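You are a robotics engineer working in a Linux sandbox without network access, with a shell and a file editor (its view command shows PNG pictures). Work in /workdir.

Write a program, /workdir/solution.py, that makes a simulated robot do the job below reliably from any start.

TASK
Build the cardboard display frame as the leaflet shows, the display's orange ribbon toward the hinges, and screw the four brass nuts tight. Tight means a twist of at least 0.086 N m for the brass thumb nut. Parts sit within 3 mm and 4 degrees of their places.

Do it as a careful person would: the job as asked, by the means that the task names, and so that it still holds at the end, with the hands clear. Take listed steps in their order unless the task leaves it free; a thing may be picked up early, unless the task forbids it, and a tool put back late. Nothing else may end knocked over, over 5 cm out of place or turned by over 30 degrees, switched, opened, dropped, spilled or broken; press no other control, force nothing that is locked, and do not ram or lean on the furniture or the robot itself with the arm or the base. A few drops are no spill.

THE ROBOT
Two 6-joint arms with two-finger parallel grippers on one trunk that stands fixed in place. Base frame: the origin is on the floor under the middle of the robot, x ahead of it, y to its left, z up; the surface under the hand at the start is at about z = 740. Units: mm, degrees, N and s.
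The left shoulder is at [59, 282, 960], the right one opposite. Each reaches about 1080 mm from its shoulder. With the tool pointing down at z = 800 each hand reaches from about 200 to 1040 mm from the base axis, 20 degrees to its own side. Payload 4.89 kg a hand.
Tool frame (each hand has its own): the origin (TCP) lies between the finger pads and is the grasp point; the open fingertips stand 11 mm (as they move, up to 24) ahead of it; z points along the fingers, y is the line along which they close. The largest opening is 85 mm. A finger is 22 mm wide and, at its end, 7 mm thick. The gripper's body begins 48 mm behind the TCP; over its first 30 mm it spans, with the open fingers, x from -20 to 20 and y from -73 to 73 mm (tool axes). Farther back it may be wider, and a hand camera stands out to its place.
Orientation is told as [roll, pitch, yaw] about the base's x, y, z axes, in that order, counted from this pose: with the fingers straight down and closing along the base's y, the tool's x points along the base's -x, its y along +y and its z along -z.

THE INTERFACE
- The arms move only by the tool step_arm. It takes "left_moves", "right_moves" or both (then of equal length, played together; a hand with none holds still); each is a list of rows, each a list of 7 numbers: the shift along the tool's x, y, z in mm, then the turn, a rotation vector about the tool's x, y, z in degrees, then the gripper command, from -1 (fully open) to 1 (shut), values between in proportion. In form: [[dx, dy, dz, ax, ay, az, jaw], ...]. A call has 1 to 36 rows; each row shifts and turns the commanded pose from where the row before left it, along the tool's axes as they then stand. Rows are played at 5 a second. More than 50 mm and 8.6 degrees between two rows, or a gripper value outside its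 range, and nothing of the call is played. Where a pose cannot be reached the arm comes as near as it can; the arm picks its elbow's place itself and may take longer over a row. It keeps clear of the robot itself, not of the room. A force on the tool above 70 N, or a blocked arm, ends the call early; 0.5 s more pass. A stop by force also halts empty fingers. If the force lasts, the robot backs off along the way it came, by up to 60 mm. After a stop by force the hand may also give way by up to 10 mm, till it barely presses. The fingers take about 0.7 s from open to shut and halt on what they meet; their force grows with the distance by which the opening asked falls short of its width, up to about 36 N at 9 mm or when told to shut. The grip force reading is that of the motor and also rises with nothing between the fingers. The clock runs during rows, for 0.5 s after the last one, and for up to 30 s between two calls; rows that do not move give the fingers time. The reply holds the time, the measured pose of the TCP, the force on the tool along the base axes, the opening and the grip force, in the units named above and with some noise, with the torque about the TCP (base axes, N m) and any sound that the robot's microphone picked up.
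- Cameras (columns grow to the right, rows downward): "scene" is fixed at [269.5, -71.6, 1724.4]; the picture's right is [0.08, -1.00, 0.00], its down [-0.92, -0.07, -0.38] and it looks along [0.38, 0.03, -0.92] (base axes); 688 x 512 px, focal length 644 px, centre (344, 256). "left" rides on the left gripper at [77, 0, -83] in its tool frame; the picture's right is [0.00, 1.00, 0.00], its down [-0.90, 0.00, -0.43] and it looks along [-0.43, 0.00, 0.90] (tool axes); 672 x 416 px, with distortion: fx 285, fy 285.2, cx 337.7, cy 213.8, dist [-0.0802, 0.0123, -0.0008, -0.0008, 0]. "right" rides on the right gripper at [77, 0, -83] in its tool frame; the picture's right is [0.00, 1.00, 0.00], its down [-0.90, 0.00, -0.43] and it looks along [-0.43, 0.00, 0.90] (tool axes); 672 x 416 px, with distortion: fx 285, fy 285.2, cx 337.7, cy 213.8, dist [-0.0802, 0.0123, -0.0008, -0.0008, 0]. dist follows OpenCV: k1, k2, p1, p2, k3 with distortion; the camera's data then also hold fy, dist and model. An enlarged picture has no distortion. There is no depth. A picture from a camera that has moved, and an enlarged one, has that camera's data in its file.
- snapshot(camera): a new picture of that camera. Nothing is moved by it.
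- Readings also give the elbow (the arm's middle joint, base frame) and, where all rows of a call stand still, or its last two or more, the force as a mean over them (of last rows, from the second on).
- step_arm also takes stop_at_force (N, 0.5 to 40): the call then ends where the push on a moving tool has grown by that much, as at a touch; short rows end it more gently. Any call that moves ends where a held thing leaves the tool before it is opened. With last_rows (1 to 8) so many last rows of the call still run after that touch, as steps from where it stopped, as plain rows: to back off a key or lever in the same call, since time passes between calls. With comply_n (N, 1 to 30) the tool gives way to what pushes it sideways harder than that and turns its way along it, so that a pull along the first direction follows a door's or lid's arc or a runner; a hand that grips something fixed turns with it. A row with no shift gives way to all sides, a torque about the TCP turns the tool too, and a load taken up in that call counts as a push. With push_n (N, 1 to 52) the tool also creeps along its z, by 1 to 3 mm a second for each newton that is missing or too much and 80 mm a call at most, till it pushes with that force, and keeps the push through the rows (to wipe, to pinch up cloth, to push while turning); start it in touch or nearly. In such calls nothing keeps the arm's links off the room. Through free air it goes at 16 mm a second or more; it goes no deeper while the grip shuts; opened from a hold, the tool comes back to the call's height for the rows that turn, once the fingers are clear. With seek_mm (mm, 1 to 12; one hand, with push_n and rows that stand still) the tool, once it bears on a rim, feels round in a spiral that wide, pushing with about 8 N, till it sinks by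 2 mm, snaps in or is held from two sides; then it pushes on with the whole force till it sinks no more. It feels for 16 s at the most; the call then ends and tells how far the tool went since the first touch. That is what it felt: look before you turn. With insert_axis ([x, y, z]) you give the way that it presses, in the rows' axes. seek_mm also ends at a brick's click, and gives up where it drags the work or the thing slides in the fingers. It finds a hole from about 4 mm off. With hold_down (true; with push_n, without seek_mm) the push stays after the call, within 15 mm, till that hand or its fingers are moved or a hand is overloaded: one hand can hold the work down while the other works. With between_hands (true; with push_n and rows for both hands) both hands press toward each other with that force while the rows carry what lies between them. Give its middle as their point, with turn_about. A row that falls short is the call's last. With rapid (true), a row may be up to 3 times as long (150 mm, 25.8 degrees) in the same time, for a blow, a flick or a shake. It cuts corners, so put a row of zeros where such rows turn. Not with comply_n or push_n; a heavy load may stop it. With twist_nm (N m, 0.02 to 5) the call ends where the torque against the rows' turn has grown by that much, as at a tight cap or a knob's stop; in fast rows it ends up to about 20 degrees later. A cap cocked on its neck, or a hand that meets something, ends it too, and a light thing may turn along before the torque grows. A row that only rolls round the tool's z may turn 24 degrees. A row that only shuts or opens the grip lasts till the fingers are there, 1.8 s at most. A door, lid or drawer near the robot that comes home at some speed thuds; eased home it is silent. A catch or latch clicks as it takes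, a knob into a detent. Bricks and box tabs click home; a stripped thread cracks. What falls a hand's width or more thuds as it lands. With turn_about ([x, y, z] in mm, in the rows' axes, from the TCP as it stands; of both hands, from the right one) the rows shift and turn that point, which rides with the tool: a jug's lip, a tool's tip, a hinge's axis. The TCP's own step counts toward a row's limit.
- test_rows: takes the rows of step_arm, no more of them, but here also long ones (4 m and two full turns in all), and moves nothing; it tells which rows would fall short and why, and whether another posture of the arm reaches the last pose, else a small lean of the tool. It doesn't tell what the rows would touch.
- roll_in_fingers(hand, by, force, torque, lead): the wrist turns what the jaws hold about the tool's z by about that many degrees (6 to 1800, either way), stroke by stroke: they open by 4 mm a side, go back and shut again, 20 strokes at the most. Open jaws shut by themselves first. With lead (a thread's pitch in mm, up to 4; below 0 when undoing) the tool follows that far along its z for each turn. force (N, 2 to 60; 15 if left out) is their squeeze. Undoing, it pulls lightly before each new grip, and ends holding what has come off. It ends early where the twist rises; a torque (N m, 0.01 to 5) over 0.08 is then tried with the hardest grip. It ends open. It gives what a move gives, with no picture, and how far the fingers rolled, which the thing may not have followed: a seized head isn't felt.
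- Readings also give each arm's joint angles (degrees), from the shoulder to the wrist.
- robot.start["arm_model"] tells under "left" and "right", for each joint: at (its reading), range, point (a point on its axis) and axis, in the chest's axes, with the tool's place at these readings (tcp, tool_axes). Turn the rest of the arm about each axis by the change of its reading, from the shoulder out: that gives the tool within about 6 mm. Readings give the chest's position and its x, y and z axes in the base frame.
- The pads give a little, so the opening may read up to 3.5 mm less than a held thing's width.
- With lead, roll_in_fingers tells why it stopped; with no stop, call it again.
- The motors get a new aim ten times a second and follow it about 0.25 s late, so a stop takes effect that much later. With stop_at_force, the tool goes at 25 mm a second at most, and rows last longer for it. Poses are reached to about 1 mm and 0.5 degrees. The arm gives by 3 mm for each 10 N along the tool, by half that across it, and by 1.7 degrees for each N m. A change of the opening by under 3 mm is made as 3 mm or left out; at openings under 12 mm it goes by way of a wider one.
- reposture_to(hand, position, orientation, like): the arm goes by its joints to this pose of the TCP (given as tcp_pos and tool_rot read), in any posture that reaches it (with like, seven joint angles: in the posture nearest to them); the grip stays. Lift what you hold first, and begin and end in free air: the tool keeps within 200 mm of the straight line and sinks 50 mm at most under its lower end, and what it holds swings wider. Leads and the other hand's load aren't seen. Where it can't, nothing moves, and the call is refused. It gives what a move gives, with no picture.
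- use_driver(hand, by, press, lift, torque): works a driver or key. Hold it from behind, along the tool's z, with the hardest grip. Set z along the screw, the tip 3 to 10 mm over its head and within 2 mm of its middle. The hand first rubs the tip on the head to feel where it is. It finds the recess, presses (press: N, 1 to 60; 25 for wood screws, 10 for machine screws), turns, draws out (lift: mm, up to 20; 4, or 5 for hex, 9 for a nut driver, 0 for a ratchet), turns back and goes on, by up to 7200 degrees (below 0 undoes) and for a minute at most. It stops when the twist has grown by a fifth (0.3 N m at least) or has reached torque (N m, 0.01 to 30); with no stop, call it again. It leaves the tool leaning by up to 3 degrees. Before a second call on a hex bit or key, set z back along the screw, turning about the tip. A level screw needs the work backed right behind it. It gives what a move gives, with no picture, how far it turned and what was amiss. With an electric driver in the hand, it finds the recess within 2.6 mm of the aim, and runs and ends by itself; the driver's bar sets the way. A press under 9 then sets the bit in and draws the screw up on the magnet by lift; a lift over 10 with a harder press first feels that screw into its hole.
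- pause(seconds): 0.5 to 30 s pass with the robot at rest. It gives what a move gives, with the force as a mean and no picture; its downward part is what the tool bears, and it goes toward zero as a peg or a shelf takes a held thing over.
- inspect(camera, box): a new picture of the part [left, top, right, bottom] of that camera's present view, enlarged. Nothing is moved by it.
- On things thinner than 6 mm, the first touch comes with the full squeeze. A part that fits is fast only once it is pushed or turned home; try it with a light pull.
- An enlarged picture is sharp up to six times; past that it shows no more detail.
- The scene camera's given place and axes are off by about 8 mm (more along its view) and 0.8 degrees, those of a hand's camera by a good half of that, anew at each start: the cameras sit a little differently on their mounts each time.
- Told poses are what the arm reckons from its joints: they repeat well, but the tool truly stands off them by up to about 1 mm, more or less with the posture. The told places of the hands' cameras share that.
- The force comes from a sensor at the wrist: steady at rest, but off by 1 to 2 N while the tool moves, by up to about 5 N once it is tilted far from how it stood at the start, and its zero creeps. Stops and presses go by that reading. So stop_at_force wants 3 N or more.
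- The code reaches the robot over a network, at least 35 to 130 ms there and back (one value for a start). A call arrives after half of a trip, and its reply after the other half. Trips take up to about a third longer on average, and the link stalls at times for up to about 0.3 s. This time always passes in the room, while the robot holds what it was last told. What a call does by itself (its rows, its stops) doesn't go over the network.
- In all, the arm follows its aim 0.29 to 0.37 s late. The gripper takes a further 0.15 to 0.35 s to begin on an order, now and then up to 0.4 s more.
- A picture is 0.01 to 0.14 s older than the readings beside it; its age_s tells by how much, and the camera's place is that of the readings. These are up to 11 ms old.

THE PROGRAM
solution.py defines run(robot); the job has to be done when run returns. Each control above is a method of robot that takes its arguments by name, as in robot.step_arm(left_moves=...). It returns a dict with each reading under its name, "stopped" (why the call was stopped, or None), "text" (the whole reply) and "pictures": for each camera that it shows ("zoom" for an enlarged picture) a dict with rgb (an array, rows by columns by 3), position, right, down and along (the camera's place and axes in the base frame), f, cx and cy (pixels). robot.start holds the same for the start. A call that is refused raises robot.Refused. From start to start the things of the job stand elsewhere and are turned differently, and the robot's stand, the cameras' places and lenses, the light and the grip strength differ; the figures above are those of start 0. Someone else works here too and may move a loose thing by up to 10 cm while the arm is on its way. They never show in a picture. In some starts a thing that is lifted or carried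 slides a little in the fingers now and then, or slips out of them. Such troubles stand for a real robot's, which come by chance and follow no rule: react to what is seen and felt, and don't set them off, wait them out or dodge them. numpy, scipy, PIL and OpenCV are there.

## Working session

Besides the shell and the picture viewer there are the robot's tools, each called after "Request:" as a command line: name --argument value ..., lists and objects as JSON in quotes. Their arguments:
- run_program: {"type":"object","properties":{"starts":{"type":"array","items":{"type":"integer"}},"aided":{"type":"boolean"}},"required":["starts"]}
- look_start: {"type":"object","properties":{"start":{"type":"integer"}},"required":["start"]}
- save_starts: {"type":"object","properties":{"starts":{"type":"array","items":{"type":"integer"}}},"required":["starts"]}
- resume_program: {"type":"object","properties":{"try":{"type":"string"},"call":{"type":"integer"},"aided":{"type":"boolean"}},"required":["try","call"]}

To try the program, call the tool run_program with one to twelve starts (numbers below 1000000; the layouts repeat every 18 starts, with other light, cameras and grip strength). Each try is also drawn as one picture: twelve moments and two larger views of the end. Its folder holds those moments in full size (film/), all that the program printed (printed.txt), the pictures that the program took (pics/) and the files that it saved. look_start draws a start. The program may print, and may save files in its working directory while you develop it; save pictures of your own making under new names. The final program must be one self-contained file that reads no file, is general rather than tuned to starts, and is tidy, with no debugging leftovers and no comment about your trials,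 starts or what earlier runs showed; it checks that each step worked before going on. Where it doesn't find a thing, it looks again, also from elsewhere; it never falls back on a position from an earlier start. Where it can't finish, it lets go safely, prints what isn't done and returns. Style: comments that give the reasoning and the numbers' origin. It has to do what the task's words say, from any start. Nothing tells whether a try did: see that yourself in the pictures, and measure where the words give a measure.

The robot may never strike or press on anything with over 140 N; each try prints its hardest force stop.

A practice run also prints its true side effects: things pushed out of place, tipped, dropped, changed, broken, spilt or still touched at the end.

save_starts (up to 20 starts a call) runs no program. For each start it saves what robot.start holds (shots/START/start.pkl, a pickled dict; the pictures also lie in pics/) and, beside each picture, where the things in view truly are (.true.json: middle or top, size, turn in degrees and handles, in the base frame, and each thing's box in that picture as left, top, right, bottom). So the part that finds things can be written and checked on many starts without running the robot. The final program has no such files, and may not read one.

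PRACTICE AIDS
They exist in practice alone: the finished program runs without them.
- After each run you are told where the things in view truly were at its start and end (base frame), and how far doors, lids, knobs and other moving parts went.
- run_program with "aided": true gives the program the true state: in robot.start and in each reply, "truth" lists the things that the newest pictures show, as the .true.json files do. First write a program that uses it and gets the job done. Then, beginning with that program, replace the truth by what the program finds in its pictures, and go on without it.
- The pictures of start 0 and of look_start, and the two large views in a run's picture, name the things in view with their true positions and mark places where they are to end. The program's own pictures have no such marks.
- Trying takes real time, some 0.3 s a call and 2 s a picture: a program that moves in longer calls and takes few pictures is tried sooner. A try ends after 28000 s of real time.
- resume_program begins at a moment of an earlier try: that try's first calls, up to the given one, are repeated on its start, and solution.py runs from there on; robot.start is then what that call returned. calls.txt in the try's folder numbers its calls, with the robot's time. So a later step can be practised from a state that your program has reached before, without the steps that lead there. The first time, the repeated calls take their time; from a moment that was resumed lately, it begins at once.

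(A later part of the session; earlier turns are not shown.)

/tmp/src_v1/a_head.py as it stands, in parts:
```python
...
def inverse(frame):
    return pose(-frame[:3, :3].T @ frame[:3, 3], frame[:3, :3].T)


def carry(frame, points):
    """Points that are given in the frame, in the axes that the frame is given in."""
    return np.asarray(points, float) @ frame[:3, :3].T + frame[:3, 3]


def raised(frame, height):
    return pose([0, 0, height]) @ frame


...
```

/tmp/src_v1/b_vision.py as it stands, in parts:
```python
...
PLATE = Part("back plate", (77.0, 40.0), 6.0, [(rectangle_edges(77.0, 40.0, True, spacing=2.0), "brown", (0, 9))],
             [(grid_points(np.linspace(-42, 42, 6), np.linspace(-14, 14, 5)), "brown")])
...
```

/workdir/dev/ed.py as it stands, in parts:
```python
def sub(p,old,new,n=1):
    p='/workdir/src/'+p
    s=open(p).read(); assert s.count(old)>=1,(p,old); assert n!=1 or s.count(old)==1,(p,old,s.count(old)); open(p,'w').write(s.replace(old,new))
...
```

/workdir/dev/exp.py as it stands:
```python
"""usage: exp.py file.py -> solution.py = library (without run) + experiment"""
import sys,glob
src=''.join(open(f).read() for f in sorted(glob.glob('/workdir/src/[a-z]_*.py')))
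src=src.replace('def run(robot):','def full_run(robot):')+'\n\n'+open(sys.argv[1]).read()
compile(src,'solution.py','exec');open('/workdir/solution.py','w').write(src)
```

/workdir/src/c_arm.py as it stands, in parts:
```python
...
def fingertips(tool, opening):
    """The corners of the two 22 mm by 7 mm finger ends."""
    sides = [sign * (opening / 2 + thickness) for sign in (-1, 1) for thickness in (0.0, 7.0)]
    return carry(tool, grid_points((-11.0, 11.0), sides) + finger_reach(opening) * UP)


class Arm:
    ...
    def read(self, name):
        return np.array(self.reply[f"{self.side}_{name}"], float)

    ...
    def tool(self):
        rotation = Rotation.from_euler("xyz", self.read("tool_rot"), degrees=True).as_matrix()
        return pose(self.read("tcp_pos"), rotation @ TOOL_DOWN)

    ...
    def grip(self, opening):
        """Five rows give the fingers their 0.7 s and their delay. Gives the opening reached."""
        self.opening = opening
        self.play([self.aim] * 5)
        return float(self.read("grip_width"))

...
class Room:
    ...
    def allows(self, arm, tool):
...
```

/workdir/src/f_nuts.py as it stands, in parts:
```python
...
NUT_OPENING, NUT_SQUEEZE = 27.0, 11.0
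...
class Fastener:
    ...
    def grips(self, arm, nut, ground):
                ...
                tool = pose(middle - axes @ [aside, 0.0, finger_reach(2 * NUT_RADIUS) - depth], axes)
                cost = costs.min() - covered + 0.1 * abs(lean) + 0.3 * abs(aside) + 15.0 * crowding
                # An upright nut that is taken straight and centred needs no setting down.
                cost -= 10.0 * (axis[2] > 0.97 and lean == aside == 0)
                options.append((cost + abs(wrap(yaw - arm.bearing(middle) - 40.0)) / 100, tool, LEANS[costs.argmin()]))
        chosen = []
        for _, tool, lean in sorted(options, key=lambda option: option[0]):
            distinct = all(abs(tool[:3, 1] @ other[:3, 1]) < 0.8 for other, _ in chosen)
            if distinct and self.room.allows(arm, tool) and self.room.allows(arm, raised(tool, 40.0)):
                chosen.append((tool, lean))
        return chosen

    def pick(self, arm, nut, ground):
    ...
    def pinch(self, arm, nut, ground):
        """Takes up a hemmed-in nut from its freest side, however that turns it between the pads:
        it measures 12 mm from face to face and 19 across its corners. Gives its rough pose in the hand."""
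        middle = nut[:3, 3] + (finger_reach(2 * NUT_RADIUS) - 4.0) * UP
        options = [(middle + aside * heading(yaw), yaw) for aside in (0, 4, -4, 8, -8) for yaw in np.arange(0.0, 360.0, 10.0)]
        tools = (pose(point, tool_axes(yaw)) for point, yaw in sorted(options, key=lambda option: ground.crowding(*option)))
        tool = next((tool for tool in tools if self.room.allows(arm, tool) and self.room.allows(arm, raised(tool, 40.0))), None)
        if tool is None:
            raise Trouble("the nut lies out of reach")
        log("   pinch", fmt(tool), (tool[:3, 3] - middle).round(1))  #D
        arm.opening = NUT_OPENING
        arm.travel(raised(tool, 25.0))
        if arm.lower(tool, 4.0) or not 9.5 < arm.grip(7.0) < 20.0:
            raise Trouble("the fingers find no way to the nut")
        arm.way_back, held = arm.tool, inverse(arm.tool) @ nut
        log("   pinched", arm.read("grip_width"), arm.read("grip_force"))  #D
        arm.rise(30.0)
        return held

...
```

View /workdir/view/t18.png

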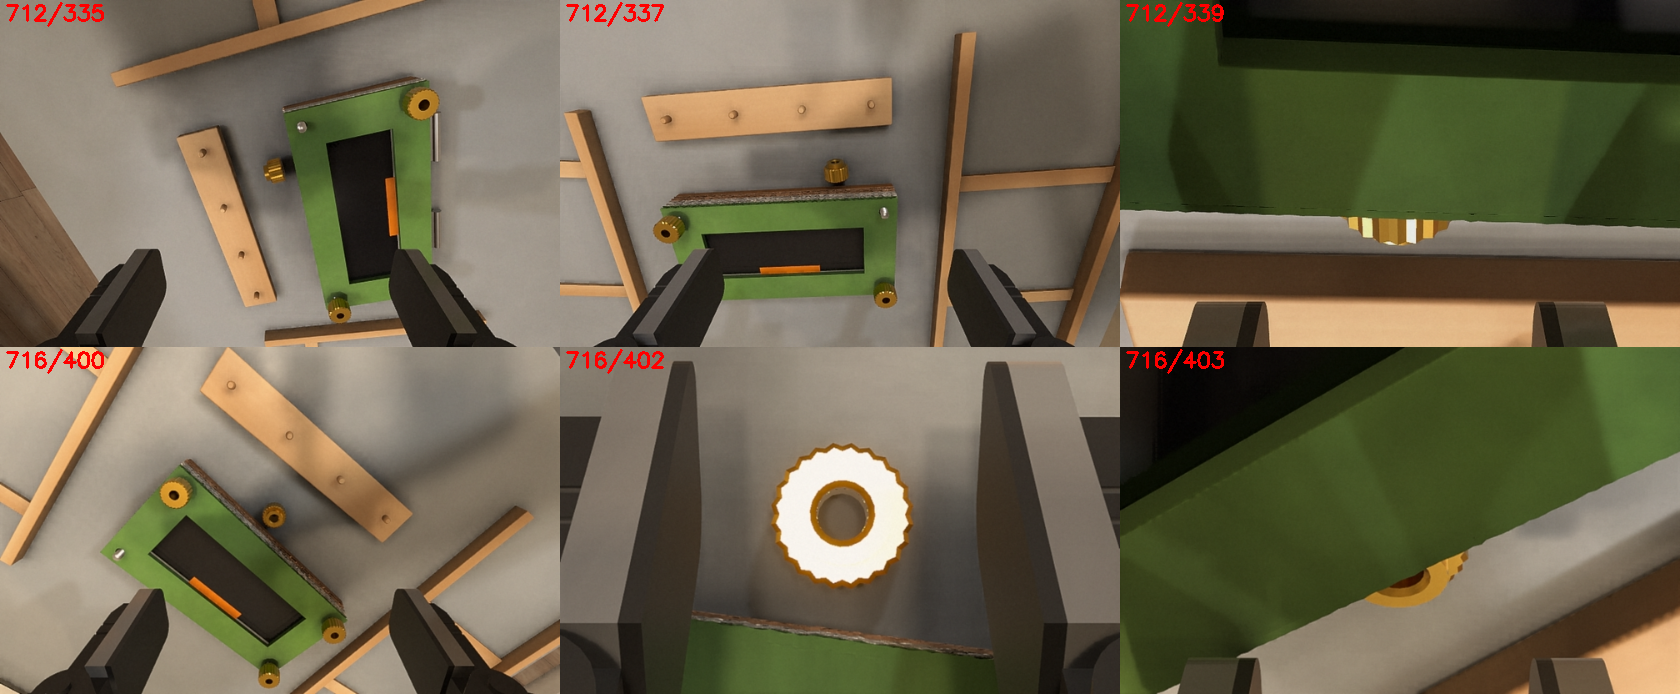

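```bash
cd /workdir; cat src/a_head.py src/c_arm.py
```

```text
"""Builds the cardboard display frame and screws its four thumb nuts tight.

The leaflet's order is kept: two brown spacers on the back plate's studs, the display with its
ribbon toward the hinges, two white frames, the green bezel, four nuts. The scene camera tells
roughly where things lie; all that is touched is first measured by the hand's own camera.
Lengths are in mm, angles in degrees. The parts' sizes are measured from enlarged pictures.
"""

import itertools
from collections import namedtuple
from contextlib import suppress
from functools import cached_property

import cv2
import numpy as np
from scipy import fft, ndimage
from scipy.spatial.transform import Rotation

UP = np.array([0.0, 0.0, 1.0])
# From the robot's description: the table's height, the tool's axes with the fingers down, the largest opening.
TABLE_Z = 740.0
TOOL_DOWN = np.diag([-1.0, 1.0, -1.0])
FULL_OPEN = 85.0


CLOCK, SHOT = [0.0], [0]  #D
LOG, say = [], print  #D
def log(*words): LOG or LOG.append(open("log.txt", "w")); say("%.0f/%d" % (CLOCK[0], SHOT[0]), *words, file=LOG[0], flush=True)  #D
def print(*words): log("PRINT", *words); "Noticed" in str(words) or say(*words)  #D
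def fmt(T): return "%s yaw %.2f tilt %.2f" % (T[:3, 3].round(2), yaw_of(T), tilt_of(T))  #D
np.set_printoptions(suppress=True, linewidth=200)  #D
class Recorder:  #D
    def __init__(self, robot):  #D
        self.robot, self.start, self.Refused = robot, robot.start, robot.Refused  #D
        self.keep("start", {}, robot.start)  #D
    def keep(self, name, arguments, reply):  #D
        slim = {k: v for k, v in reply.items() if k != "pictures"}  #D
        if name in ("start", "inspect"): slim["pictures"] = {c: {k: v for k, v in p.items() if k != "rgb"} for c, p in reply["pictures"].items()}  #D
        with open("replies.pkl", "ab") as file: __import__("pickle").dump((name, arguments, slim), file)  #D
        return reply  #D
    def __getattr__(self, name): return lambda **arguments: self.keep(name, arguments, getattr(self.robot, name)(**arguments))  #D
class Trouble(Exception):
    """A step did not work; the text says what was seen or felt."""


# ---------------------------------------------------------------- poses (4 x 4 matrices)

def unit(v):
    return v / np.linalg.norm(v, axis=-1, keepdims=True)


def wrap(angle, period=360.0):
    """The like angle that lies nearest to zero."""
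    return (angle + period / 2) % period - period / 2


def heading(yaw):
    return np.stack([np.cos(np.radians(yaw)), np.sin(np.radians(yaw)), np.zeros_like(yaw, float)], -1)


def turn(rotvec):
    return cv2.Rodrigues(np.radians(np.asarray(rotvec, float)))[0]


def rotvec_of(rotation):
    return Rotation.from_matrix(rotation).as_rotvec(degrees=True)


def pose(position=(0, 0, 0), rotation=None):
    result = np.eye(4)
    result[:3, 3] = position
    if rotation is not None:
        result[:3, :3] = rotation
    return result


def flat_pose(position, yaw):
    return pose(position, turn([0, 0, yaw]))


def nudge(six):
    """The pose of a shift (first three) and a rotation vector (last three)."""
    return pose(six[:3], turn(six[3:]))


def inverse(frame):
    return pose(-frame[:3, :3].T @ frame[:3, 3], frame[:3, :3].T)


def carry(frame, points):
    """Points that are given in the frame, in the axes that the frame is given in."""
    return np.asarray(points, float) @ frame[:3, :3].T + frame[:3, 3]


def raised(frame, height):
    return pose([0, 0, height]) @ frame


def yaw_of(frame):
    return np.degrees(np.arctan2(frame[1, 0], frame[0, 0]))


def tilt_of(frame):
    return np.degrees(np.arccos(np.clip(frame[2, 2], -1, 1)))


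def gap(a, b):
    """Distance and angle between two poses."""
    return np.linalg.norm(a[:3, 3] - b[:3, 3]), np.linalg.norm(rotvec_of(a[:3, :3].T @ b[:3, :3]))


def level_gap(a, b):
    return np.linalg.norm(a[:2, 3] - b[:2, 3])


def tool_axes(yaw, lean=0.0, roll=0.0):
    """Fingers down; a positive lean, about the closing line, lifts the camera's side."""
    return turn([0, 0, yaw]) @ TOOL_DOWN @ turn([0, lean, 0]) @ turn([roll, 0, 0])


# ---------------------------------------------------------------- an arm and its camera

# Carried things and fingertips stay above this: a nut just begun on its stud reaches 41 mm.
CLEAR_Z = TABLE_Z + 54.0


def finger_reach(opening):
    """How far the fingertips stand ahead of the TCP: they swing on 57 mm links, 11 to 24 mm."""
    return 24.3 - 57.15 * (0.995 - np.sqrt(1 - (opening / 114.3 - 0.096) ** 2))


def fingertips(tool, opening):
    """The corners of the two 22 mm by 7 mm finger ends."""
    sides = [sign * (opening / 2 + thickness) for sign in (-1, 1) for thickness in (0.0, 7.0)]
    return carry(tool, grid_points((-11.0, 11.0), sides) + finger_reach(opening) * UP)


class Arm:
    def __init__(self, robot, side):
        self.robot, self.side = robot, side
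        self.reply = robot.start
        self.aim, self.at_rest = self.tool, True
        self.opening = FULL_OPEN
        # Where to put back what the hand holds if a step fails.
        self.way_back = None
        # The camera: its lens, its told place on the hand, and what calibration adds to that place.
        picture = robot.start["pictures"][side]
        self.lens = {key: picture[key] for key in ("f", "cx", "cy", "dist")}
        self.size = np.array(np.shape(picture["rgb"])[1::-1])
        self.gains = colour_gains(picture)
        self.mount = inverse(self.tool) @ View(picture).told
        self.correction = np.eye(4)
        # The arm's build, as far as it takes to tell what is within reach.
        model = robot.start["arm_model"][side]
        points, axes = np.array(model["point"]), np.array(model["axis"])
        self.base = points[0] + robot.start["chest position"]
        in_plane = points - np.outer(points @ axes[1], axes[1])
        self.length = np.linalg.norm(in_plane[3] - in_plane[0]) + np.linalg.norm(in_plane[4] - in_plane[3])
        self.wrist_link = abs((points[6] - points[4]) @ axes[5])
        self.side_step = (points[5] - points[0]) @ axes[1]
        self.hand_length = (np.array(model["tcp"]) - points[5]) @ np.array(model["tool_axes"][2])
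        self.outward = np.sign(self.base[1])
        # Here the arm is out of the other one's way and out of the scene camera's view of the work.
        self.rest = pose([self.base[0] + 320.0, self.base[1] + 30.0 * self.outward, TABLE_Z + 260.0], tool_axes(0.0))

    def read(self, name):
        return np.array(self.reply[f"{self.side}_{name}"], float)

    @property
    def tool(self):
        rotation = Rotation.from_euler("xyz", self.read("tool_rot"), degrees=True).as_matrix()
        return pose(self.read("tcp_pos"), rotation @ TOOL_DOWN)

    def posture(self, tool):
        """For a tool pose: reach to spare, the last joint's turn, the arm's bearing, wrist housings."""
        wrist = tool[:3, 3] - self.hand_length * tool[:3, 2]
        span = wrist - self.base
        distance = max(np.hypot(span[0], span[1]), abs(self.side_step) + 1)
        bearing = np.degrees(np.arctan2(span[1], span[0]) - np.arcsin(self.side_step / distance))
        across = heading(bearing + 90.0)
        link = unit(np.cross(tool[:3, 2], across))
        fore_end = wrist - self.wrist_link * link - self.side_step * across
        stretch = np.linalg.norm(fore_end - self.base)
        twist = np.degrees(np.arctan2(link @ tool[:3, 1], -link @ tool[:3, 0]))
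        return min(self.length - stretch, stretch - 200.0), twist, bearing, np.array([wrist, wrist - self.wrist_link * link, fore_end])

    def bearing(self, point):
        return self.posture(pose(point, TOOL_DOWN))[2]

    def reaches(self, tool):
        """The last joint ends at 175 degrees either way."""
        spare, twist = self.posture(tool)[:2]
        return spare > 8.0 and abs(twist) < 166.0

    def strain(self, tool):
        """How little the pose suits this arm: near the end of its reach, or far on the other's side."""
        return max(0.0, 50.0 - self.posture(tool)[0]) / 5 + max(0.0, -self.outward * tool[1, 3] - 60.0) / 20

    def path(self, start, target, step):
        """Poses on the straight way, turning the way round that the last joint allows."""
        z = start[:3, :3].T @ target[:3, 2]
        axis = np.cross(UP, z)
        swing = axis * np.degrees(np.arctan2(np.linalg.norm(axis), z[2])) / (np.linalg.norm(axis) + 1e-12)
        spin = rotvec_of((start[:3, :3] @ turn(swing)).T @ target[:3, :3])[2]
        (_, twist0, bearing0, _), (_, twist1, bearing1, _) = self.posture(start), self.posture(target)
        wanted = twist1 - twist0 - (bearing1 - bearing0)
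        spin = wanted + wrap(spin - wanted)
        shift = target[:3, 3] - start[:3, 3]
        # A row may turn 8.6 degrees.
        count = int(max(np.linalg.norm(shift) / step, np.hypot(np.linalg.norm(swing), spin) / 8.0)) + 1
        return [pose(start[:3, 3] + t * shift, start[:3, :3] @ turn(t * swing) @ turn([0, 0, t * spin]))
                for t in np.arange(1, count + 1) / count]

    def call(self, control, **arguments):
        """Gives why the call was stopped, or None. The robot keeps its aim from call to call,
        unless it was stopped or fell short, which shows as twice its own error of 1 mm and 0.5 degrees."""
        try:
            self.reply = getattr(self.robot, control)(**arguments)
        except self.robot.Refused as refusal:
            self.aim = self.tool
            raise Trouble(f"the robot refused {control}: {refusal}") from refusal
        self.at_rest = control == "pause"
        distance, angle = gap(self.aim, self.tool)
        if self.reply["stopped"] or distance > 2.0 or angle > 1.0:
            self.aim = self.tool
        if self.reply["stopped"]: log("   stop", self.side, self.reply["t"], self.reply["stopped"][:110], self.read("wrist_force"))  #D
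        if "sound" in self.reply["text"] or "hear" in self.reply["text"]: log("   SOUND", [l for l in self.reply["text"].split("\n") if "sound" in l or "hear" in l])  #D
        CLOCK[0] = self.reply["t"]  #D
        return self.reply["stopped"]

    def play(self, poses, **options):
        """One row a pose, 36 rows a call. Gives why it was stopped, or None."""
        for first in range(0, len(poses), 36):
            rows = []
            for target in poses[first:first + 36]:
                step = inverse(self.aim) @ target
                rows.append(np.round([*step[:3, 3], *rotvec_of(step[:3, :3]), 1 - 2 * self.opening / FULL_OPEN], 4).tolist())
                self.aim = target
            stopped = self.call("step_arm", **{f"{self.side}_moves": rows}, **options)
            if stopped:
                return stopped
        return None

    def move(self, *targets, step=40.0, **options):
        legs = zip((self.aim,) + targets, targets)
        return self.play([waypoint for start, end in legs for waypoint in self.path(start, end, step)], **options)

    def settle(self, target):
        """The arm moves in whole mm along the tool's axes and sags a little; one more such step
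        is made where it brings the tool nearer."""
        self.move(target, step=10.0)
        error = (inverse(self.tool) @ target)[:3, 3]
        if np.abs(error).max() > 0.65:
            self.move(self.aim @ pose(np.rint(error) * (np.abs(error) > 0.65)))

    def cleared(self, tool, hang=0.0):
        """The pose, raised if need be so that the fingertips, and a load that hangs lower, clear the work."""
        return raised(tool, max(0.0, CLEAR_Z + hang - fingertips(tool, self.opening)[:, 2].min()))

    def travel(self, target, hang=0.0):
        """Up, across and down, in rows of 40 mm (50 are allowed); half as fast with a load."""
        stops = [self.cleared(end, hang) for end in (self.aim, target) if self.cleared(end, hang)[2, 3] > end[2, 3] + 1.0]
        stopped = self.move(*stops, target, step=40.0 if self.way_back is None else 20.0)
        if stopped or gap(self.tool, target)[0] > 6.0:
            raise Trouble(f"the {self.side} hand did not get to {target[:3, 3].round()} ({stopped or 'it fell short'})")

    def lower(self, target, force):
        """Goes slowly to the target; tells whether it met something on the way. The force must be
        over 3 N, as the sensor errs by 2 N in motion."""
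        stopped = self.move(target, step=3.0, stop_at_force=force)
        if stopped and "force" not in stopped:
            raise Trouble(stopped)
        return bool(stopped)

    def rise(self, height):
        stopped = self.move(raised(self.aim, height), step=10.0)
        if stopped:
            raise Trouble(stopped)

    def grip(self, opening):
        """Five rows give the fingers their 0.7 s and their delay. Gives the opening reached."""
        self.opening = opening
        self.play([self.aim] * 5)
        return float(self.read("grip_width"))

    def enlarge(self, box):
        """A picture's told place strays from the tool's by a mm or so with the posture. The hand
        moves by the tool's readings, so the place is reckoned from these, once they are at rest."""
        if not self.at_rest:
            self.call("pause", seconds=0.5)
        picture = self.robot.inspect(camera=self.side, box=np.rint(box).astype(int).tolist())["pictures"]["zoom"]
        axes = np.array([picture["right"], picture["down"], picture["along"]]).T
        position = self.read("tcp_pos") + axes @ self.mount[:3, :3].T @ self.mount[:3, 3]
        SHOT[0] += 1  #D
        with open("poses.txt", "a") as file: say(SHOT[0], *position, file=file)  #D
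        return View({**picture, "position": position}, self.gains, self.correction)

    def look(self, points, margin):
        """An enlarged picture that takes in the points, with a margin in mm around them."""
        q = carry(inverse(self.tool @ self.mount @ self.correction), np.reshape(points, (-1, 3)))
        depth = np.maximum(q[:, 2:], 20.0)
        flat = np.clip(np.concatenate([(q[:, :2] + margin) / depth, (q[:, :2] - margin) / depth]), -1.4, 1.4)
        r2 = (flat ** 2).sum(1, keepdims=True)
        k1, k2 = self.lens["dist"][:2]
        pixels = flat * (1 + k1 * r2 + k2 * r2 ** 2) * self.lens["f"] + [self.lens["cx"], self.lens["cy"]]
        low, high = np.clip(pixels.min(0), 0, self.size), np.clip(pixels.max(0), 0, self.size)
        # The box gets the picture's own shape, and six times is the most that shows more.
        half = self.size / 2 * np.clip(((high - low) / self.size).max(), 1 / 6, 1.0)
        middle = np.clip((low + high) / 2, half, self.size - half)
        return self.enlarge([*(middle - half), *(middle + half)])

    def tool_at(self, view):
        return view.told @ inverse(self.mount)

    def look_at_ends(self, frame, margin=14.0):
        """A sharp picture of each end of a part or of the plate."""
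        return [self.look(carry(frame, end), margin) for end in (HOLES[:2], HOLES[2:])]

    def sharpen(self, part, frame):
        """A picture of a whole part tells its height to 2 mm; those of its ends tell it to 0.5."""
        return fit(self.look_at_ends(frame), part, frame, (1.5, 1.0, 0.7))[0]

    def calibration_poses(self, frame):
        """Views of a sheet from two heights, three sides and two slants, which together tell the
        camera's place on the hand apart from the sheet's place on the table."""
        middle, bearing = frame[:3, 3], self.bearing(frame[:3, 3])
        poses = []
        for swing, height, lean, roll, aside in ((0, 150, 0, 0, 0), (-120, 150, 0, 0, 70), (-120, 50, 0, 0, 0), (0, 50, 0, 0, 0),
                                                 (120, 50, 0, 0, 0), (120, 150, 0, 0, -70), (30, 100, 25, 0, 0), (0, 100, 0, 22, 0)):
            axes = tool_axes(bearing + swing, lean, roll)
            poses.append(pose(middle - height * axes[:, 2] + aside * axes[:, 1], axes))
        return poses

    def calibrate(self, part, frame, poses):
        """The camera's told place is off by several mm; the holes have a quarter of one to spare."""
        self.correction = np.eye(4)
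        views, found = [], []
        for tool in poses:
            self.travel(tool)
            view = self.look(carry(frame, part.corners), 18.0 if views else 45.0)
            seen = next(part.sight(view, frame, 45.0), None)
            if seen is None:
                raise Trouble(f"the {part.name} is no longer where it was seen")
            seen = seen @ flat_pose((0, 0, 0), 180.0 * (seen[:3, 0] @ frame[:3, 0] < 0))
            frame = frame if views else pose([*seen[:2, 3], frame[2, 3]], seen[:3, :3])
            views.append(view)
            found.append(part.edges(view, seen, 1.2))
        correction = np.eye(4)

        def misfit(x):
            return np.concatenate([edge_misfit(view, frame @ nudge(x[6:]), edges, view.told @ correction @ nudge(x[:6]))
                                   for view, edges in zip(views, found)]), np.zeros(0)

        for softness in (3.0, 0.5, 0.15):
            x = solve(misfit, softness, np.zeros(12))
            correction, frame = correction @ nudge(x[:6]), frame @ nudge(x[6:])
            for view in views:
                view.camera = view.told @ correction
            found = [part.edges(view, frame, 1.2) for view in views]
        # Each view has to agree, to a third of a mm, at a good part of its edges.
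        misfits = [np.abs(edge_misfit(view, frame, edges)) for view, edges in zip(views, found)]
        log("calibrated", self.side, part.name, len(views), correction[:3, 3].round(2), rotvec_of(correction[:3, :3]).round(2), fmt(frame), [(len(m), round(float(np.median(m)), 2)) for m in misfits])  #D
        if any((each < 0.35).sum() < 0.5 * part.least_edges for each in misfits):
            raise Trouble(f"the views of the {part.name} disagree")
        self.correction = correction


class Room:
    """Where the hands may go. Over the parts, and from them to the arms, the air is free. From
    25 mm outside that ground anything may stand that leans away at 55 degrees, as the leaflet does."""

    # Balls round the fingers, the two knuckles, the gripper's body and the camera (tool axes);
    # the last three radii are those of the wrist's housings.
    BALLS = np.array([[0, 0, 0], [0, 48, -55], [0, -48, -55], [0, 0, -90], [78, 0, -92]], float)
    RADII = np.array([14.0, 24.0, 24.0, 42.0, 26.0, 62.0, 62.0, 62.0])

    def __init__(self, arms):
        self.ground = np.array([arm.base[:2] for arm in arms], np.float32)
        # The plate's pose, and how high things stand on it: its studs 32 mm, later its nuts 41 mm.
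        self.plate, self.stack_height = None, 33.0

    def include(self, points):
        self.ground = cv2.convexHull(np.concatenate([self.ground, np.asarray(points, np.float32)[:, :2]]))[:, 0]

    def allows(self, arm, tool):
        if not arm.reaches(tool):
            return False
        centres = np.concatenate([carry(tool, self.BALLS), arm.posture(tool)[3]])
        heights = centres[:, 2] - TABLE_Z
        outside = np.array([-cv2.pointPolygonTest(self.ground, centre[:2].tolist(), True) for centre in centres])
        slope = np.radians(55.0)
        free = outside + self.RADII / np.sin(slope) < 25.0 + heights / np.tan(slope)
        # Loose parts and their rests are up to 16 mm high.
        floor = np.full(len(centres), 18.0)
        if self.plate is not None:
            beyond = np.maximum(np.abs(carry(inverse(self.plate), centres)[:, :2]) - PLATE.half, 0.0)
            floor[np.linalg.norm(beyond, axis=1) < self.RADII] = self.stack_height
        return bool(free.all() and (heights - self.RADII > floor)[1:].all())

    def viewpoint(self, arm, point, height, yaw):
        """Fingers down over the point at that yaw, or as near to that as the arm and the room allow.
        The hand may stand back until the camera sees the point at 48 degrees, between the fingers."""
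        options = itertools.product(np.arange(0.0, 1.1 * (83.0 + height) - 76.0, 20.0), range(-180, 180, 15))
        for back, swing in sorted(options, key=lambda option: option[0] + 1.5 * abs(option[1])):
            tool = pose(point + height * UP - back * heading(yaw + swing), tool_axes(yaw + swing))
            if self.allows(arm, tool):
                return tool
        raise Trouble(f"the {arm.side} hand cannot get a view of {point.round()}")
```

```bash
cd /workdir; cat src/d_bench.py; cat dev/res.py dev/ed.py /tmp/x1027.py dev/x_nutdrop.py; grep -n "^[A-Z_, ]* = " src/b_vision.py
```

```text
# ---------------------------------------------------------------- the table and what lies on it

# The leaflet's layers, each with the height of its top face over the plate's. The display's
# flange lies on the spacers, and the two frames pass round it.
LAYERS = ((SPACER, 3.6), (SPACER, 7.2), (DISPLAY, 14.5), (FRAME, 10.8), (FRAME, 14.4), (BEZEL, 18.0))


def tile_boxes(size, count):
    """Boxes that cover a picture, count by count, and overlap by a tenth."""
    tile = np.array(size) / (0.9 * count + 0.1)
    corners = 0.9 * tile * list(itertools.product(range(count), repeat=2))
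    return np.rint(np.hstack([corners, corners + tile])).astype(int).tolist()


class Bench:
    """The two arms, the plate with the layers on it so far, and the parts that lie loose."""

    def __init__(self, robot):
        self.robot = robot
        self.arms = [Arm(robot, "left"), Arm(robot, "right")]
        self.active = self.arms[1]
        self.room = Room(self.arms)
        self.level = 0
        self.loose = {part: [] for part, _ in LAYERS}
        # After any surprise, what is known of the loose things' places is not trusted.
        self.stale = True

    @property
    def plate(self):
        """The middle of the plate's top face; y points toward the hinges."""
        return self.room.plate

    @property
    def table_z(self):
        return self.plate[2, 3] - PLATE.thickness

    def topmost(self, level):
        """The part whose face lies round the studs after so many layers, and that face's height."""
        return [layer for layer in ((PLATE, 0.0),) + LAYERS[:level] if layer[0] is not DISPLAY][-1]

    @property
    def stack_top(self):
        return self.topmost(self.level)[1]

    def attempt(self, step, *arguments):
        """Runs a step; if it fails, lets go safely and gives None."""
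        try:
            return step(*arguments)
        except Trouble as trouble:
            print(f"Noticed: {trouble}.")
            log("TROUBLE in", step.__name__)  #D
            self.stale = True
            for arm in self.arms:
                self.let_go(arm)
            return None

    @staticmethod
    def let_go(arm):
        """Puts a load back where it came from, or else straight down, and lifts the hand clear."""
        def holds():
            return arm.grip(arm.opening) > arm.opening + 2.0

        if arm.way_back is not None and holds():
            with suppress(Trouble):
                arm.travel(raised(arm.way_back, 25.0), hang=8.0)
            with suppress(Trouble):
                if holds():
                    arm.lower(raised(arm.aim, arm.way_back[2, 3] - arm.aim[2, 3] - 1.0), 4.0)
        arm.way_back = None
        with suppress(Trouble):
            if arm.opening > 0.0:
                arm.grip(min(FULL_OPEN, max(arm.opening, arm.read("grip_width")) + 10.0))
            arm.move(arm.cleared(arm.aim), step=10.0)

    @staticmethod
    def park(arm):
        if gap(arm.aim, arm.rest)[0] > 10.0:
            arm.travel(arm.rest)

    def use(self, arm):
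        """One arm works at a time; the other waits at its side."""
        self.active = arm
        for other in self.arms:
            if other is not arm:
                self.park(other)
        return arm

    def wide_views(self):
        """Pictures of the whole table: from the scene camera and, if more are asked for, from each
        hand at three places, 320 mm up and so above the leaflet."""
        for arm in self.arms:
            self.park(arm)
        scene = self.robot.start["pictures"]["scene"]
        gains, boxes = colour_gains(scene), tile_boxes(np.shape(scene["rgb"])[1::-1], 3)
        SHOT[0] += 9  #D
        yield [View(self.robot.inspect(camera="scene", box=box)["pictures"]["zoom"], gains) for box in boxes]
        for arm in self.arms:
            arm.opening, sets = FULL_OPEN, []
            arm.travel(raised(arm.rest, 60.0))
            for x, y in ((380.0, 280.0), (380.0, 60.0), (640.0, 140.0)):
                place = np.array([x, y * arm.outward, TABLE_Z + 320.0])
                arm.travel(pose(place, tool_axes(arm.bearing(place))))
                sets.append([arm.enlarge(box) for box in tile_boxes(arm.size, 2)])
            arm.travel(raised(arm.rest, 60.0))
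            self.park(arm)
            yield from sets

    @staticmethod
    def table_plan(views, cell):
        """All that the arms can reach, at the height of the parts' tops."""
        return Plan(views, np.array([620.0, 0.0, TABLE_Z + 12.0]), 520.0, cell)

    def find_stack(self, views, plan, level):
        """The plate under an outline that lies about where it did, or that has the topmost face's
        colour and hinges on one side; else None. The scene camera errs by 8 mm and 0.8 degrees,
        which makes 22 mm on the table; a plate with layers on it may have been moved by 10 cm more."""
        part, height = self.topmost(level)
        for guess in part.matches(plan, 3) + STACK.matches(plan, 12):
            top, share = STACK.confirm(views, guess, (6.0, 4.0, 2.0), lies_level)
            for plate in (raised(top, -height) @ flat_pose((0, 0, 0), yaw) for yaw in (0, 180) if share):
                familiar = self.plate is not None and level_gap(plate, self.plate) < 22.0 and gap(plate, self.plate)[1] < 8.0
                possible = not self.level or level_gap(plate, self.plate) < 122.0
                if familiar or (possible and part.face_share(views, top) > 0.85 and hinge_contrast(views, plate) > 1.5):
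                    return plate
        return None

    def overviews(self):
        """Yields each set of wide views with its plan, and the plate as it shows there. The first set
        to show the plate renews its place, but only if it has moved by more than the scene camera errs."""
        found = False
        for views in self.wide_views():
            plan = self.table_plan(views, 2.0)
            seen = self.find_stack(views, plan, self.level)
            log("overview plate", None if seen is None else fmt(seen))  #D
            if seen is not None and (self.plate is None or level_gap(seen, self.plate) > 30.0 or gap(seen, self.plate)[1] > 8.0):
                if found:
                    seen = None
                else:
                    self.room.plate = flat_pose([*seen[:2, 3], TABLE_Z + PLATE.thickness], yaw_of(seen))
                    self.room.include(carry(self.plate, PLATE.corners))
            found = found or seen is not None
            yield views, plan, self.plate if seen is None else seen

    def survey(self, wanted):
        """Renews the list of loose parts, and goes on looking till the plate and the wanted part are seen."""
        parts = list(dict.fromkeys(part for part, _ in LAYERS[self.level:]))
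        self.loose = {part: [] for part in self.loose}
        for views, plan, plate in self.overviews():
            for part in (part for part in parts if not self.loose[part]):
                for frame in part.search(views, plan, 8):
                    if plate is None or level_gap(frame, plate) > 30.0:
                        # From afar heights are not to be trusted, and places only to some 20 mm.
                        self.loose[part].append(flat_pose([*frame[:2, 3], TABLE_Z + 15.0], yaw_of(frame)))
                        self.room.include(carry(frame, part.corners * [0.75, 0.5, 0.0]))
            log("survey", {part.name: [f[:2, 3].round() for f in frames] for part, frames in self.loose.items()})  #D
            if plate is not None and self.loose[wanted]:
                break
        self.stale = False
        if self.plate is None:
            raise Trouble("the back plate is not to be seen")

    def calibrate(self, arm):
        """Calibrates the hand's camera on the sheet that it can look at from the most sides."""
        if self.stale or not self.loose[SPACER]:
            self.survey(SPACER)
        options = [(part, frame, [tool for tool in arm.calibration_poses(frame) if self.room.allows(arm, tool)])
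                   for part in (SPACER, FRAME, BEZEL) for frame in self.loose[part]]
        options = [option for option in options if len(option[2]) >= 6]
        if not options:
            raise Trouble(f"no sheet lies where the {arm.side} hand can look at it from all sides")
        arm.opening = FULL_OPEN
        self.use(arm).calibrate(*min(options, key=lambda option: arm.strain(option[2][0]) - 5 * len(option[2])))
        return True

    def view_stack(self, arm, end=0, swing=0.0):
        """A picture from over the plate's middle, or from over one end (-1 or 1) toward the other."""
        point = carry(self.plate, [50.0 * end, 0.0, 0.0])
        yaw, bearing = yaw_of(self.plate), arm.bearing(point)
        yaw = yaw + 90.0 * (1 + end) if end else bearing + wrap(yaw - bearing, 180.0)
        arm.opening = FULL_OPEN
        arm.travel(self.room.viewpoint(arm, point, 125.0, yaw + swing))
        return arm.look(carry(self.plate, PLATE.corners), 40.0)

    def fit_plate(self, arm, view, level):
        """Renews the plate's pose, with so many layers on it; tells whether that worked.
        The topmost face tells the height best. As it has half a mm of play on the studs,
        their tips then tell the place, until nuts may hide them."""
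        part, top = self.topmost(level)
        studs = [Studs(HOLES)] * (self.level < len(LAYERS))
        outlines, plan = [], Plan([view], self.plate[:3, 3] + top * UP, 130.0, 1.5)
        for guess in (self.plate, self.find_stack([view], plan, level)):
            if guess is not None:
                face = flat_pose([*guess[:2, 3], self.plate[2, 3] + top], yaw_of(guess))
                outlines.append(fit([view], STACK, face, (6.0, 4.0, 2.0), keeps_plane(face)))
        plate = raised(max(outlines, key=lambda outline: outline[1])[0], -top)
        log("   outline shares", [round(s, 2) for _, s in outlines])  #D
        ends = arm.look_at_ends(raised(plate, (top + STUD_TOP) / 2), 16.0)
        plate, share = fit(ends, Assembly([(part, top)] + [(tips, 0.0) for tips in studs]), plate, conditions=lies_level)
        log("   joint", fmt(plate), "share %.2f" % share)  #D
        for tips in studs:
            plate, tips_share = fit(ends, tips, plate, (1.0, 0.6, 0.4), keeps_plane(plate))
            log("   tips share %.2f" % tips_share, level)  #D
            if tips_share < tips.least_share:
                return False
        log("plate", arm.side, fmt(plate), "share %.2f" % share)  #D
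        # Nuts and a holding finger can hide half of the edges. The two hands agree on the
        # height within 2 mm; a fit to the foot of a wall is off by 3.6.
        if share < (0.33 if studs else 0.27) or (level and abs(plate[2, 3] - self.plate[2, 3]) > 2.7):
            return False
        self.room.plate = flat_pose(plate[:3, 3], yaw_of(plate))
        return True

    def stud_shift(self, arm, places):
        """How far these studs' tips show from where the plate was measured, with a load in hand."""
        plate, studs = self.plate, Studs(places)

        def keeps_turn(frame):
            return np.append(keeps_plane(plate)(frame), 8.0 * wrap(yaw_of(frame) - yaw_of(plate)))

        seen, share = fit([arm.look(carry(plate, studs.tips), 10.0)], studs, plate, conditions=keeps_turn)
        shift = (carry(seen, places) - carry(plate, places)).mean(0) * [1.0, 1.0, 0.0]
        log("   near studs", shift.round(2), "share %.2f" % share)  #D
        # The arm's own error changes by a mm or so with its posture; more means that the plate has slid.
        if share < studs.least_share or np.linalg.norm(shift) > 1.8:
            raise Trouble("the plate has moved since it was measured")
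        return shift

    def measure_stack(self, arm, end=0):
        """Renews the plate's pose and gives the view of it. Turning the hand moves its shadow and the glare."""
        for swing in (0.0, 30.0, -30.0):
            view = self.view_stack(arm, end, swing)
            if self.fit_plate(arm, view, self.level):
                return view
        raise Trouble("the stack does not show where and as it should")

"""usage: res.py run [exp.py] -> solution.py that resumes the nut phase of that run; prints the call number"""
import sys,pickle,glob,numpy as np
d=glob.glob(f'/workdir/runs/{sys.argv[1]}')[0]
S=pickle.load(open(d+'/state.pkl','rb'))
def conv(x):
    if isinstance(x,dict): return {k:conv(v) for k,v in x.items() if k not in('rgb','text','truth')}
    if isinstance(x,np.ndarray): return x.tolist()
    if isinstance(x,(list,tuple)): return [conv(v) for v in x]
    if isinstance(x,np.generic): return x.item()
    return x
src=''.join(open(f).read() for f in sorted(glob.glob('/workdir/src/[a-z]_*.py'))).replace('def run(robot):','def full_run(robot):')
import cv2
G={};exec(src,G)
S['gains']={c:G['colour_gains']({'rgb':cv2.imread(f'{d}/pics/000_{c}.png')[...,::-1]}) for c in ('left','right')}
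src+='\nSTATE='+repr(conv(S))+'''
class Shim:
    def __init__(s,robot):
        s._r=robot;s.start=dict(STATE['start'])
        s.start['pictures']={c:dict(p,rgb=np.full((512,688,3) if c=='scene' else (416,672,3),128,np.uint8)) for c,p in STATE['pics'].items()}
    def __getattr__(s,k): return getattr(s._r,k)
def resumed(robot):
    bench=Bench(Shim(robot));rep=robot.pause(seconds=0.5)
    for a,c in zip(bench.arms,STATE['corr']):
        a.reply=rep;a.aim=a.tool;a.opening=float(np.clip(a.read('grip_width'),0,85));a.correction=np.array(c);a.gains=np.array(STATE['gains'][a.side],np.float32)
    bench.room.plate=np.array(STATE['plate']);bench.room.ground=np.array(STATE['ground'],np.float32);bench.level=6
    return bench
def run(robot):
    bench=resumed(robot);f=Fastener(bench);f.fasten_all()
    for arm in bench.arms: bench.attempt(bench.park,arm)
    log("end");print("tight",f.tight)
'''
if len(sys.argv)>2: src+=open(sys.argv[2]).read()
compile(src,'solution.py','exec');open('/workdir/solution.py','w').write(src)
L=[l.split() for l in open(d+'/calls.txt') if l[0].isdigit()]
print(S['t'],[l for l in L if abs(float(l[1])-S['t'])<2])
def sub(p,old,new,n=1):
    p='/workdir/src/'+p
    s=open(p).read(); assert s.count(old)>=1,(p,old); assert n!=1 or s.count(old)==1,(p,old,s.count(old)); open(p,'w').write(s.replace(old,new))
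def cut(p,a,b,new):
    p='/workdir/src/'+p
    s=open(p).read(); assert s.count(a)==1,(p,a,s.count(a)); i=s.index(a); j=s.index(b,i) if b else len(s); open(p,'w').write(s[:i]+new+s[j:])
A,B,C,D,E,F='a_head.py b_vision.py c_arm.py d_bench.py e_layers.py f_nuts.py'.split()
def run(robot):
    bench=resumed(robot);f=Fastener(bench);f.begun={0,1,3}
    bench.room.stack_height=42.0
    for _ in range(6):
        if len(f.begun)<4: bench.attempt(f.next_nut)
    for arm in bench.arms: bench.attempt(bench.park,arm)
    log("end");print("begun",f.begun)
class NutDropper(Fastener):
    def __init__(self, bench, rng):
        super().__init__(bench); self.rng, self.dropped = rng, set()
    def begin(self, arm, held, k):
        n = len(self.begun)
        if n not in self.dropped:
            self.dropped.add(n)
            over = raised(self.turning_pose(arm, self.stud(k, STUD_TOP - NUT_BOTTOM)) @ pose(-held[:3, 3]), 22.0)
            up = arm.cleared(arm.aim, 6.0)
            arm.move(up, step=20.0)
            path = arm.path(up, over, 20.0)
            i = int(self.rng.integers(0, len(path)))
            if i: arm.play(path[:i])
            log("PRINT DROP nut", (inverse(self.bench.plate) @ arm.tool @ held)[:3, 3].round())
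            arm.way_back = None
            arm.opening = 21.0
            arm.play((path[i:] + [path[-1]] * 4)[:4])
            arm.call("pause", seconds=1.0)
            raise Trouble("test drop")
        return super().begin(arm, held, k)

def run(robot):
    rng = np.random.default_rng(int(np.asarray(robot.start["pictures"]["scene"]["rgb"], np.int64).sum()))
    robot = Recorder(robot)
    bench = Bench(robot)
    if all(any(bench.attempt(bench.calibrate, arm) for _ in range(4)) for arm in bench.arms):
        Stacker(bench).lay_all()
    __import__("pickle").dump(dict(start={k: v for k, v in robot.start.items() if k != "pictures"}, pics={c: {k: v for k, v in p.items() if k != "rgb"} for c, p in robot.start["pictures"].items()}, corr=[a.correction for a in bench.arms], plate=bench.plate, ground=bench.room.ground, t=CLOCK[0]), open("state.pkl", "wb"))
    f = NutDropper(bench, rng)
    bench.room.stack_height = 42.0
    for _ in range(26):
        if bench.level == 6 and len(f.begun) < 4 and CLOCK[0] < 1700 and bench.attempt(f.next_nut) is False:
            break
    for arm in bench.arms:
        bench.attempt(bench.park, arm)
    print("level", bench.level, "begun", len(f.begun))
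243:HOLES = np.array([[68.0, 31.0, 0.0], [68.0, -31.0, 0.0], [-68.0, -31.0, 0.0], [-68.0, 31.0, 0.0]])
244:STUD_TOP = 26.0
383:SPACER = sheet("brown spacer", "brown", (50.0, 18.0))
384:FRAME = sheet("white frame", "white", (61.2, 25.2))
385:BEZEL = sheet("green bezel", "green", (55.0, 19.5))
386:PLATE = Part("back plate", (77.0, 40.0), 6.0, [(rectangle_edges(77.0, 40.0, True, spacing=2.0), "brown", (0, 9))],
389:STACK = Part("stack", (77.0, 39.5), None, [(rectangle_edges(77.0, 39.5, True, spacing=2.0), "any", (0, 9))], [],
391:DISPLAY = Part("display", (60.0, 24.0), 14.0, display_edges(),
456:NUT_RADIUS = 8.0
457:NUT_PITCH = 0.8
458:NUT_TOP, NUT_BOTTOM = 4.5, -7.5
527:NUT = Nut()
```

```bash
cd /workdir; cat > /tmp/e1.py <<'EOF'
exec(open('/workdir/dev/ed.py').read())
sub(F,'''            if distinct and self.room.allows(arm, tool) and self.room.allows(arm, raised(tool, 40.0)):
                chosen.append((tool, lean))
        return chosen
''','''            if distinct and self.gets_at(arm, tool, middle):
                chosen.append((tool, lean))
        return chosen

    def gets_at(self, arm, tool, middle):
        """Whether the hand can come down to this grip. At a nut that lies lower than the stack's top,
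        the open fingers must pass the stack's side, and so must the camera's sight from 25 mm up."""
        from_plate, box = inverse(self.bench.plate), np.append(PLATE.half + 0.5, self.bench.stack_top)
        tips, eye = fingertips(tool, NUT_OPENING), (raised(tool, 25.0) @ arm.mount)[:3, 3]
        lines = carry(from_plate, np.linspace([*tips, middle], [*(tips - 40.0 * tool[:3, 2]), eye], 60))
        if carry(from_plate, middle)[2] < box[2] - 2.0 and (np.abs(lines) < box).all(axis=-1).any():
            return False
        return self.room.allows(arm, tool) and self.room.allows(arm, raised(tool, 40.0))
''')
sub(F,'''        tool = next((tool for tool in tools if self.room.allows(arm, tool) and self.room.allows(arm, raised(tool, 40.0))), None)
''','''        tool = next((tool for tool in tools if self.gets_at(arm, tool, nut[:3, 3])), None)
''')
EOF
python /tmp/e1.py; grep -n "self.half" src/b_vision.py | head -5; grep -n "TROUBLE\|nut on stud" runs/063_start712/log.txt | sed -n 1,16p | cut -c1-120; echo; grep -n "TROUBLE\|nut on stud" runs/063_start716/log.txt | sed -n 1,16p | cut -c1-120; awk '$2>925 && $2<945' runs/063_start712/calls.txt | cut -c1-150
```

```text
283:        self.name, self.half, self.thickness, self.faces = name, np.array(half), thickness, faces
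313:        shape = [fft.next_fast_len(size + int(self.half[0] / plan.cell))] * 2
153:437/149 TROUBLE in next_nut
163:470/166 TROUBLE in next_nut
179:542/187    nut on stud 3 [-0.17 -0.96 27.51] yaw 45.49 tilt 2.72 share 0.92 off expected [ 0.31 -0.46 -0.54]
189:572/196 TROUBLE in next_nut
205:644/217    nut on stud 1 [-0.69 -1.15 28.26] yaw 45.33 tilt 1.95 share 0.97 off expected [-0.13  0.07  0.34]
215:681/226 TROUBLE in next_nut
225:719/243 TROUBLE in next_nut
232:739/255 TROUBLE in next_nut
239:760/267 TROUBLE in next_nut
247:792/284    nut on stud 3 [-0.65 -0.53 28.76] yaw 45.47 tilt 1.33 share 0.96 off expected [ 0.26  0.23 -0.46]
256:816/292 TROUBLE in next_nut
281:933/322    nut on stud 0 [ 0.18 -0.9  28.24] yaw 45.50 tilt 1.53 share 0.96 off expected [ 0.07 -0.01  0.66]
291:964/339 TROUBLE in next_nut
299:994/356    nut on stud 0 [-0.51  0.45 28.16] yaw 46.26 tilt 1.65 share 0.96 off expected [ 0.28 -0.03 -0.54]
307:1020/373    nut on stud 3 [-0.45 -0.31 28.68] yaw 46.19 tilt 1.33 share 0.96 off expected [ 0.1   0.14 -0.37]
317:1049/390 TROUBLE in next_nut

134:390/136 TROUBLE in next_nut
150:457/157    nut on stud 3 [-0.73  0.64 27.19] yaw 51.24 tilt 1.64 share 0.93 off expected [ 0.32  0.44 -1.65]
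160:489/166 TROUBLE in next_nut
172:527/184 TROUBLE in next_nut
188:596/205    nut on stud 2 [ 0.17 -0.24 28.02] yaw 51.78 tilt 1.97 share 0.92 off expected [-0.01 -0.13 -0.01]
193:609/209 TROUBLE in next_nut
214:689/236 TROUBLE in next_nut
248:840/275    nut on stud 1 [ 0.44 -0.17 27.98] yaw 51.87 tilt 2.01 share 0.99 off expected [-0.09  0.28  0.4 ]
260:877/293 TROUBLE in next_nut
272:918/311 TROUBLE in next_nut
284:973/340 TROUBLE in next_nut
294:1023/369    nut on stud 3 [-0.45  0.07 28.51] yaw 52.01 tilt 1.84 share 1.00 off expected [-0.06  0.1   0.15]
299:1031/373 TROUBLE in next_nut
313:1090/403 TROUBLE in next_nut
323:1140/432    nut on stud 3 [-0.55 -0.19 28.44] yaw 51.97 tilt 1.58 share 1.00 off expected [-0.01 -0.02 -0.33]
337:1193/462 TROUBLE in next_nut
768 927.1 s step_arm
769 929.3 s step_arm
770 930.7 s step_arm
771 932.2 s step_arm
772 933.3 s pause
773 933.4 s inspect
774 938.7 s step_arm
775 938.8 s inspect
776 938.9 s inspect
777 939.0 s inspect
778 939.2 s inspect
779 939.3 s inspect
780 939.4 s inspect
781 939.5 s inspect
782 939.6 s inspect
783 939.8 s inspect
```

```bash
cd /workdir; python dev/res.py 063_start712 /tmp/x1027.py | cut -c1-200; grep -n "gets_at" solution.py
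```

```text
364.9 [['315', '363.8', 's', 'step_arm'], ['316', '364.9', 's', 'pause'], ['317', '365.0', 's', 'inspect'], ['318', '365.3', 's', 'inspect'], ['319', '365.4', 's', 'inspect'], ['320', '365.9', 's', 'i
1705:            if distinct and self.gets_at(arm, tool, middle):
1709:    def gets_at(self, arm, tool, middle):
1751:        tool = next((tool for tool in tools if self.gets_at(arm, tool, nut[:3, 3])), None)
```

Request:
resume_program --try "063_start712" --call 773

```text
start 712: the program ran to its end; ended at 1130 s after 174 calls; force stops 0; side effects: none; picture: runs/064_start712/film.png
truly, at the start (base frame, mm): oak back plate middle [730.0, 30.0, 756.0], turned -45.0 degrees; brown spacer sheet middle [539.0, 88.0, 754.0], turned -44.0 degrees; brown spacer sheet middle [890.0, -83.0, 754.0], turned -52.0 degrees; white frame sheet middle [804.0, -152.0, 754.0], turned -53.0 degrees; white frame sheet middle [617.0, 166.0, 754.0], turned -44.0 degrees; green bezel sheet middle [746.0, 186.0, 754.0], turned 145.0 degrees; display panel middle [806.0, 106.0, 747.0], turned -42.0 degrees; brass thumb nut middle [910.0, 45.0, 746.0], turned -15.0 degrees; brass thumb nut middle [564.0, -30.0, 746.0], turned -43.0 degrees; brass thumb nut middle [617.0, -108.0, 746.0], turned 40.0 degrees; brass thumb nut middle [601.0, -64.0, 746.0], turned 83.0 degrees; sheet rest middle [617.0, 166.0, 746.0], turned -45.0 degrees; peg strip middle [658.0, -42.0, 747.0], turned -45.0 degrees; sheet rest middle [847.0, -118.0, 746.0], turned -51.0 degrees; mailer left inner wall middle [945.0, -273.0, 741.0], turned to 0.0 degrees (shut 90.0, open 0.0); mailer left front ear middle [939.0, -390.0, 741.0], turned to -0.0 degrees (shut 90.0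, open 0.0)
truly, at the end (base frame, mm): oak back plate middle [731.0, 30.0, 756.0], turned -46.0 degrees; brown spacer sheet middle [725.0, 25.0, 752.0], turned -46.0 degrees; brown spacer sheet middle [725.0, 25.0, 749.0], turned -46.0 degrees; white frame sheet middle [726.0, 25.0, 759.0], turned -46.0 degrees; white frame sheet middle [725.0, 25.0, 756.0], turned -46.0 degrees; green bezel sheet middle [726.0, 25.0, 763.0], turned 134.0 degrees; display panel middle [725.0, 25.0, 754.0], turned -47.0 degrees; brass thumb nut middle [795.0, -3.0, 774.0], turned 5.0 degrees; brass thumb nut middle [750.0, -46.0, 774.0], turned -92.0 degrees; brass thumb nut middle [660.0, 14.0, 748.0], turned 137.0 degrees; brass thumb nut middle [700.0, 95.0, 774.0], turned -56.0 degrees; sheet rest middle [615.0, 163.0, 746.0], turned -45.0 degrees
truly, parts that move: mailer left inner wall turns from 90 (shut) to 0 (open) degrees: 0 at the start, 0 to 0 on the way, 0 at the end; mailer left front ear turns from 90 (shut) to 0 (open) degrees: -0 at the start, -0 to -0 on the way, -0 at the end; mailer left wall top turns from 90 (shut) to 0 (open) degrees: 0 at the start, 0 to 0 on the way, 0 at the end
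begun {0, 1, 3}
```

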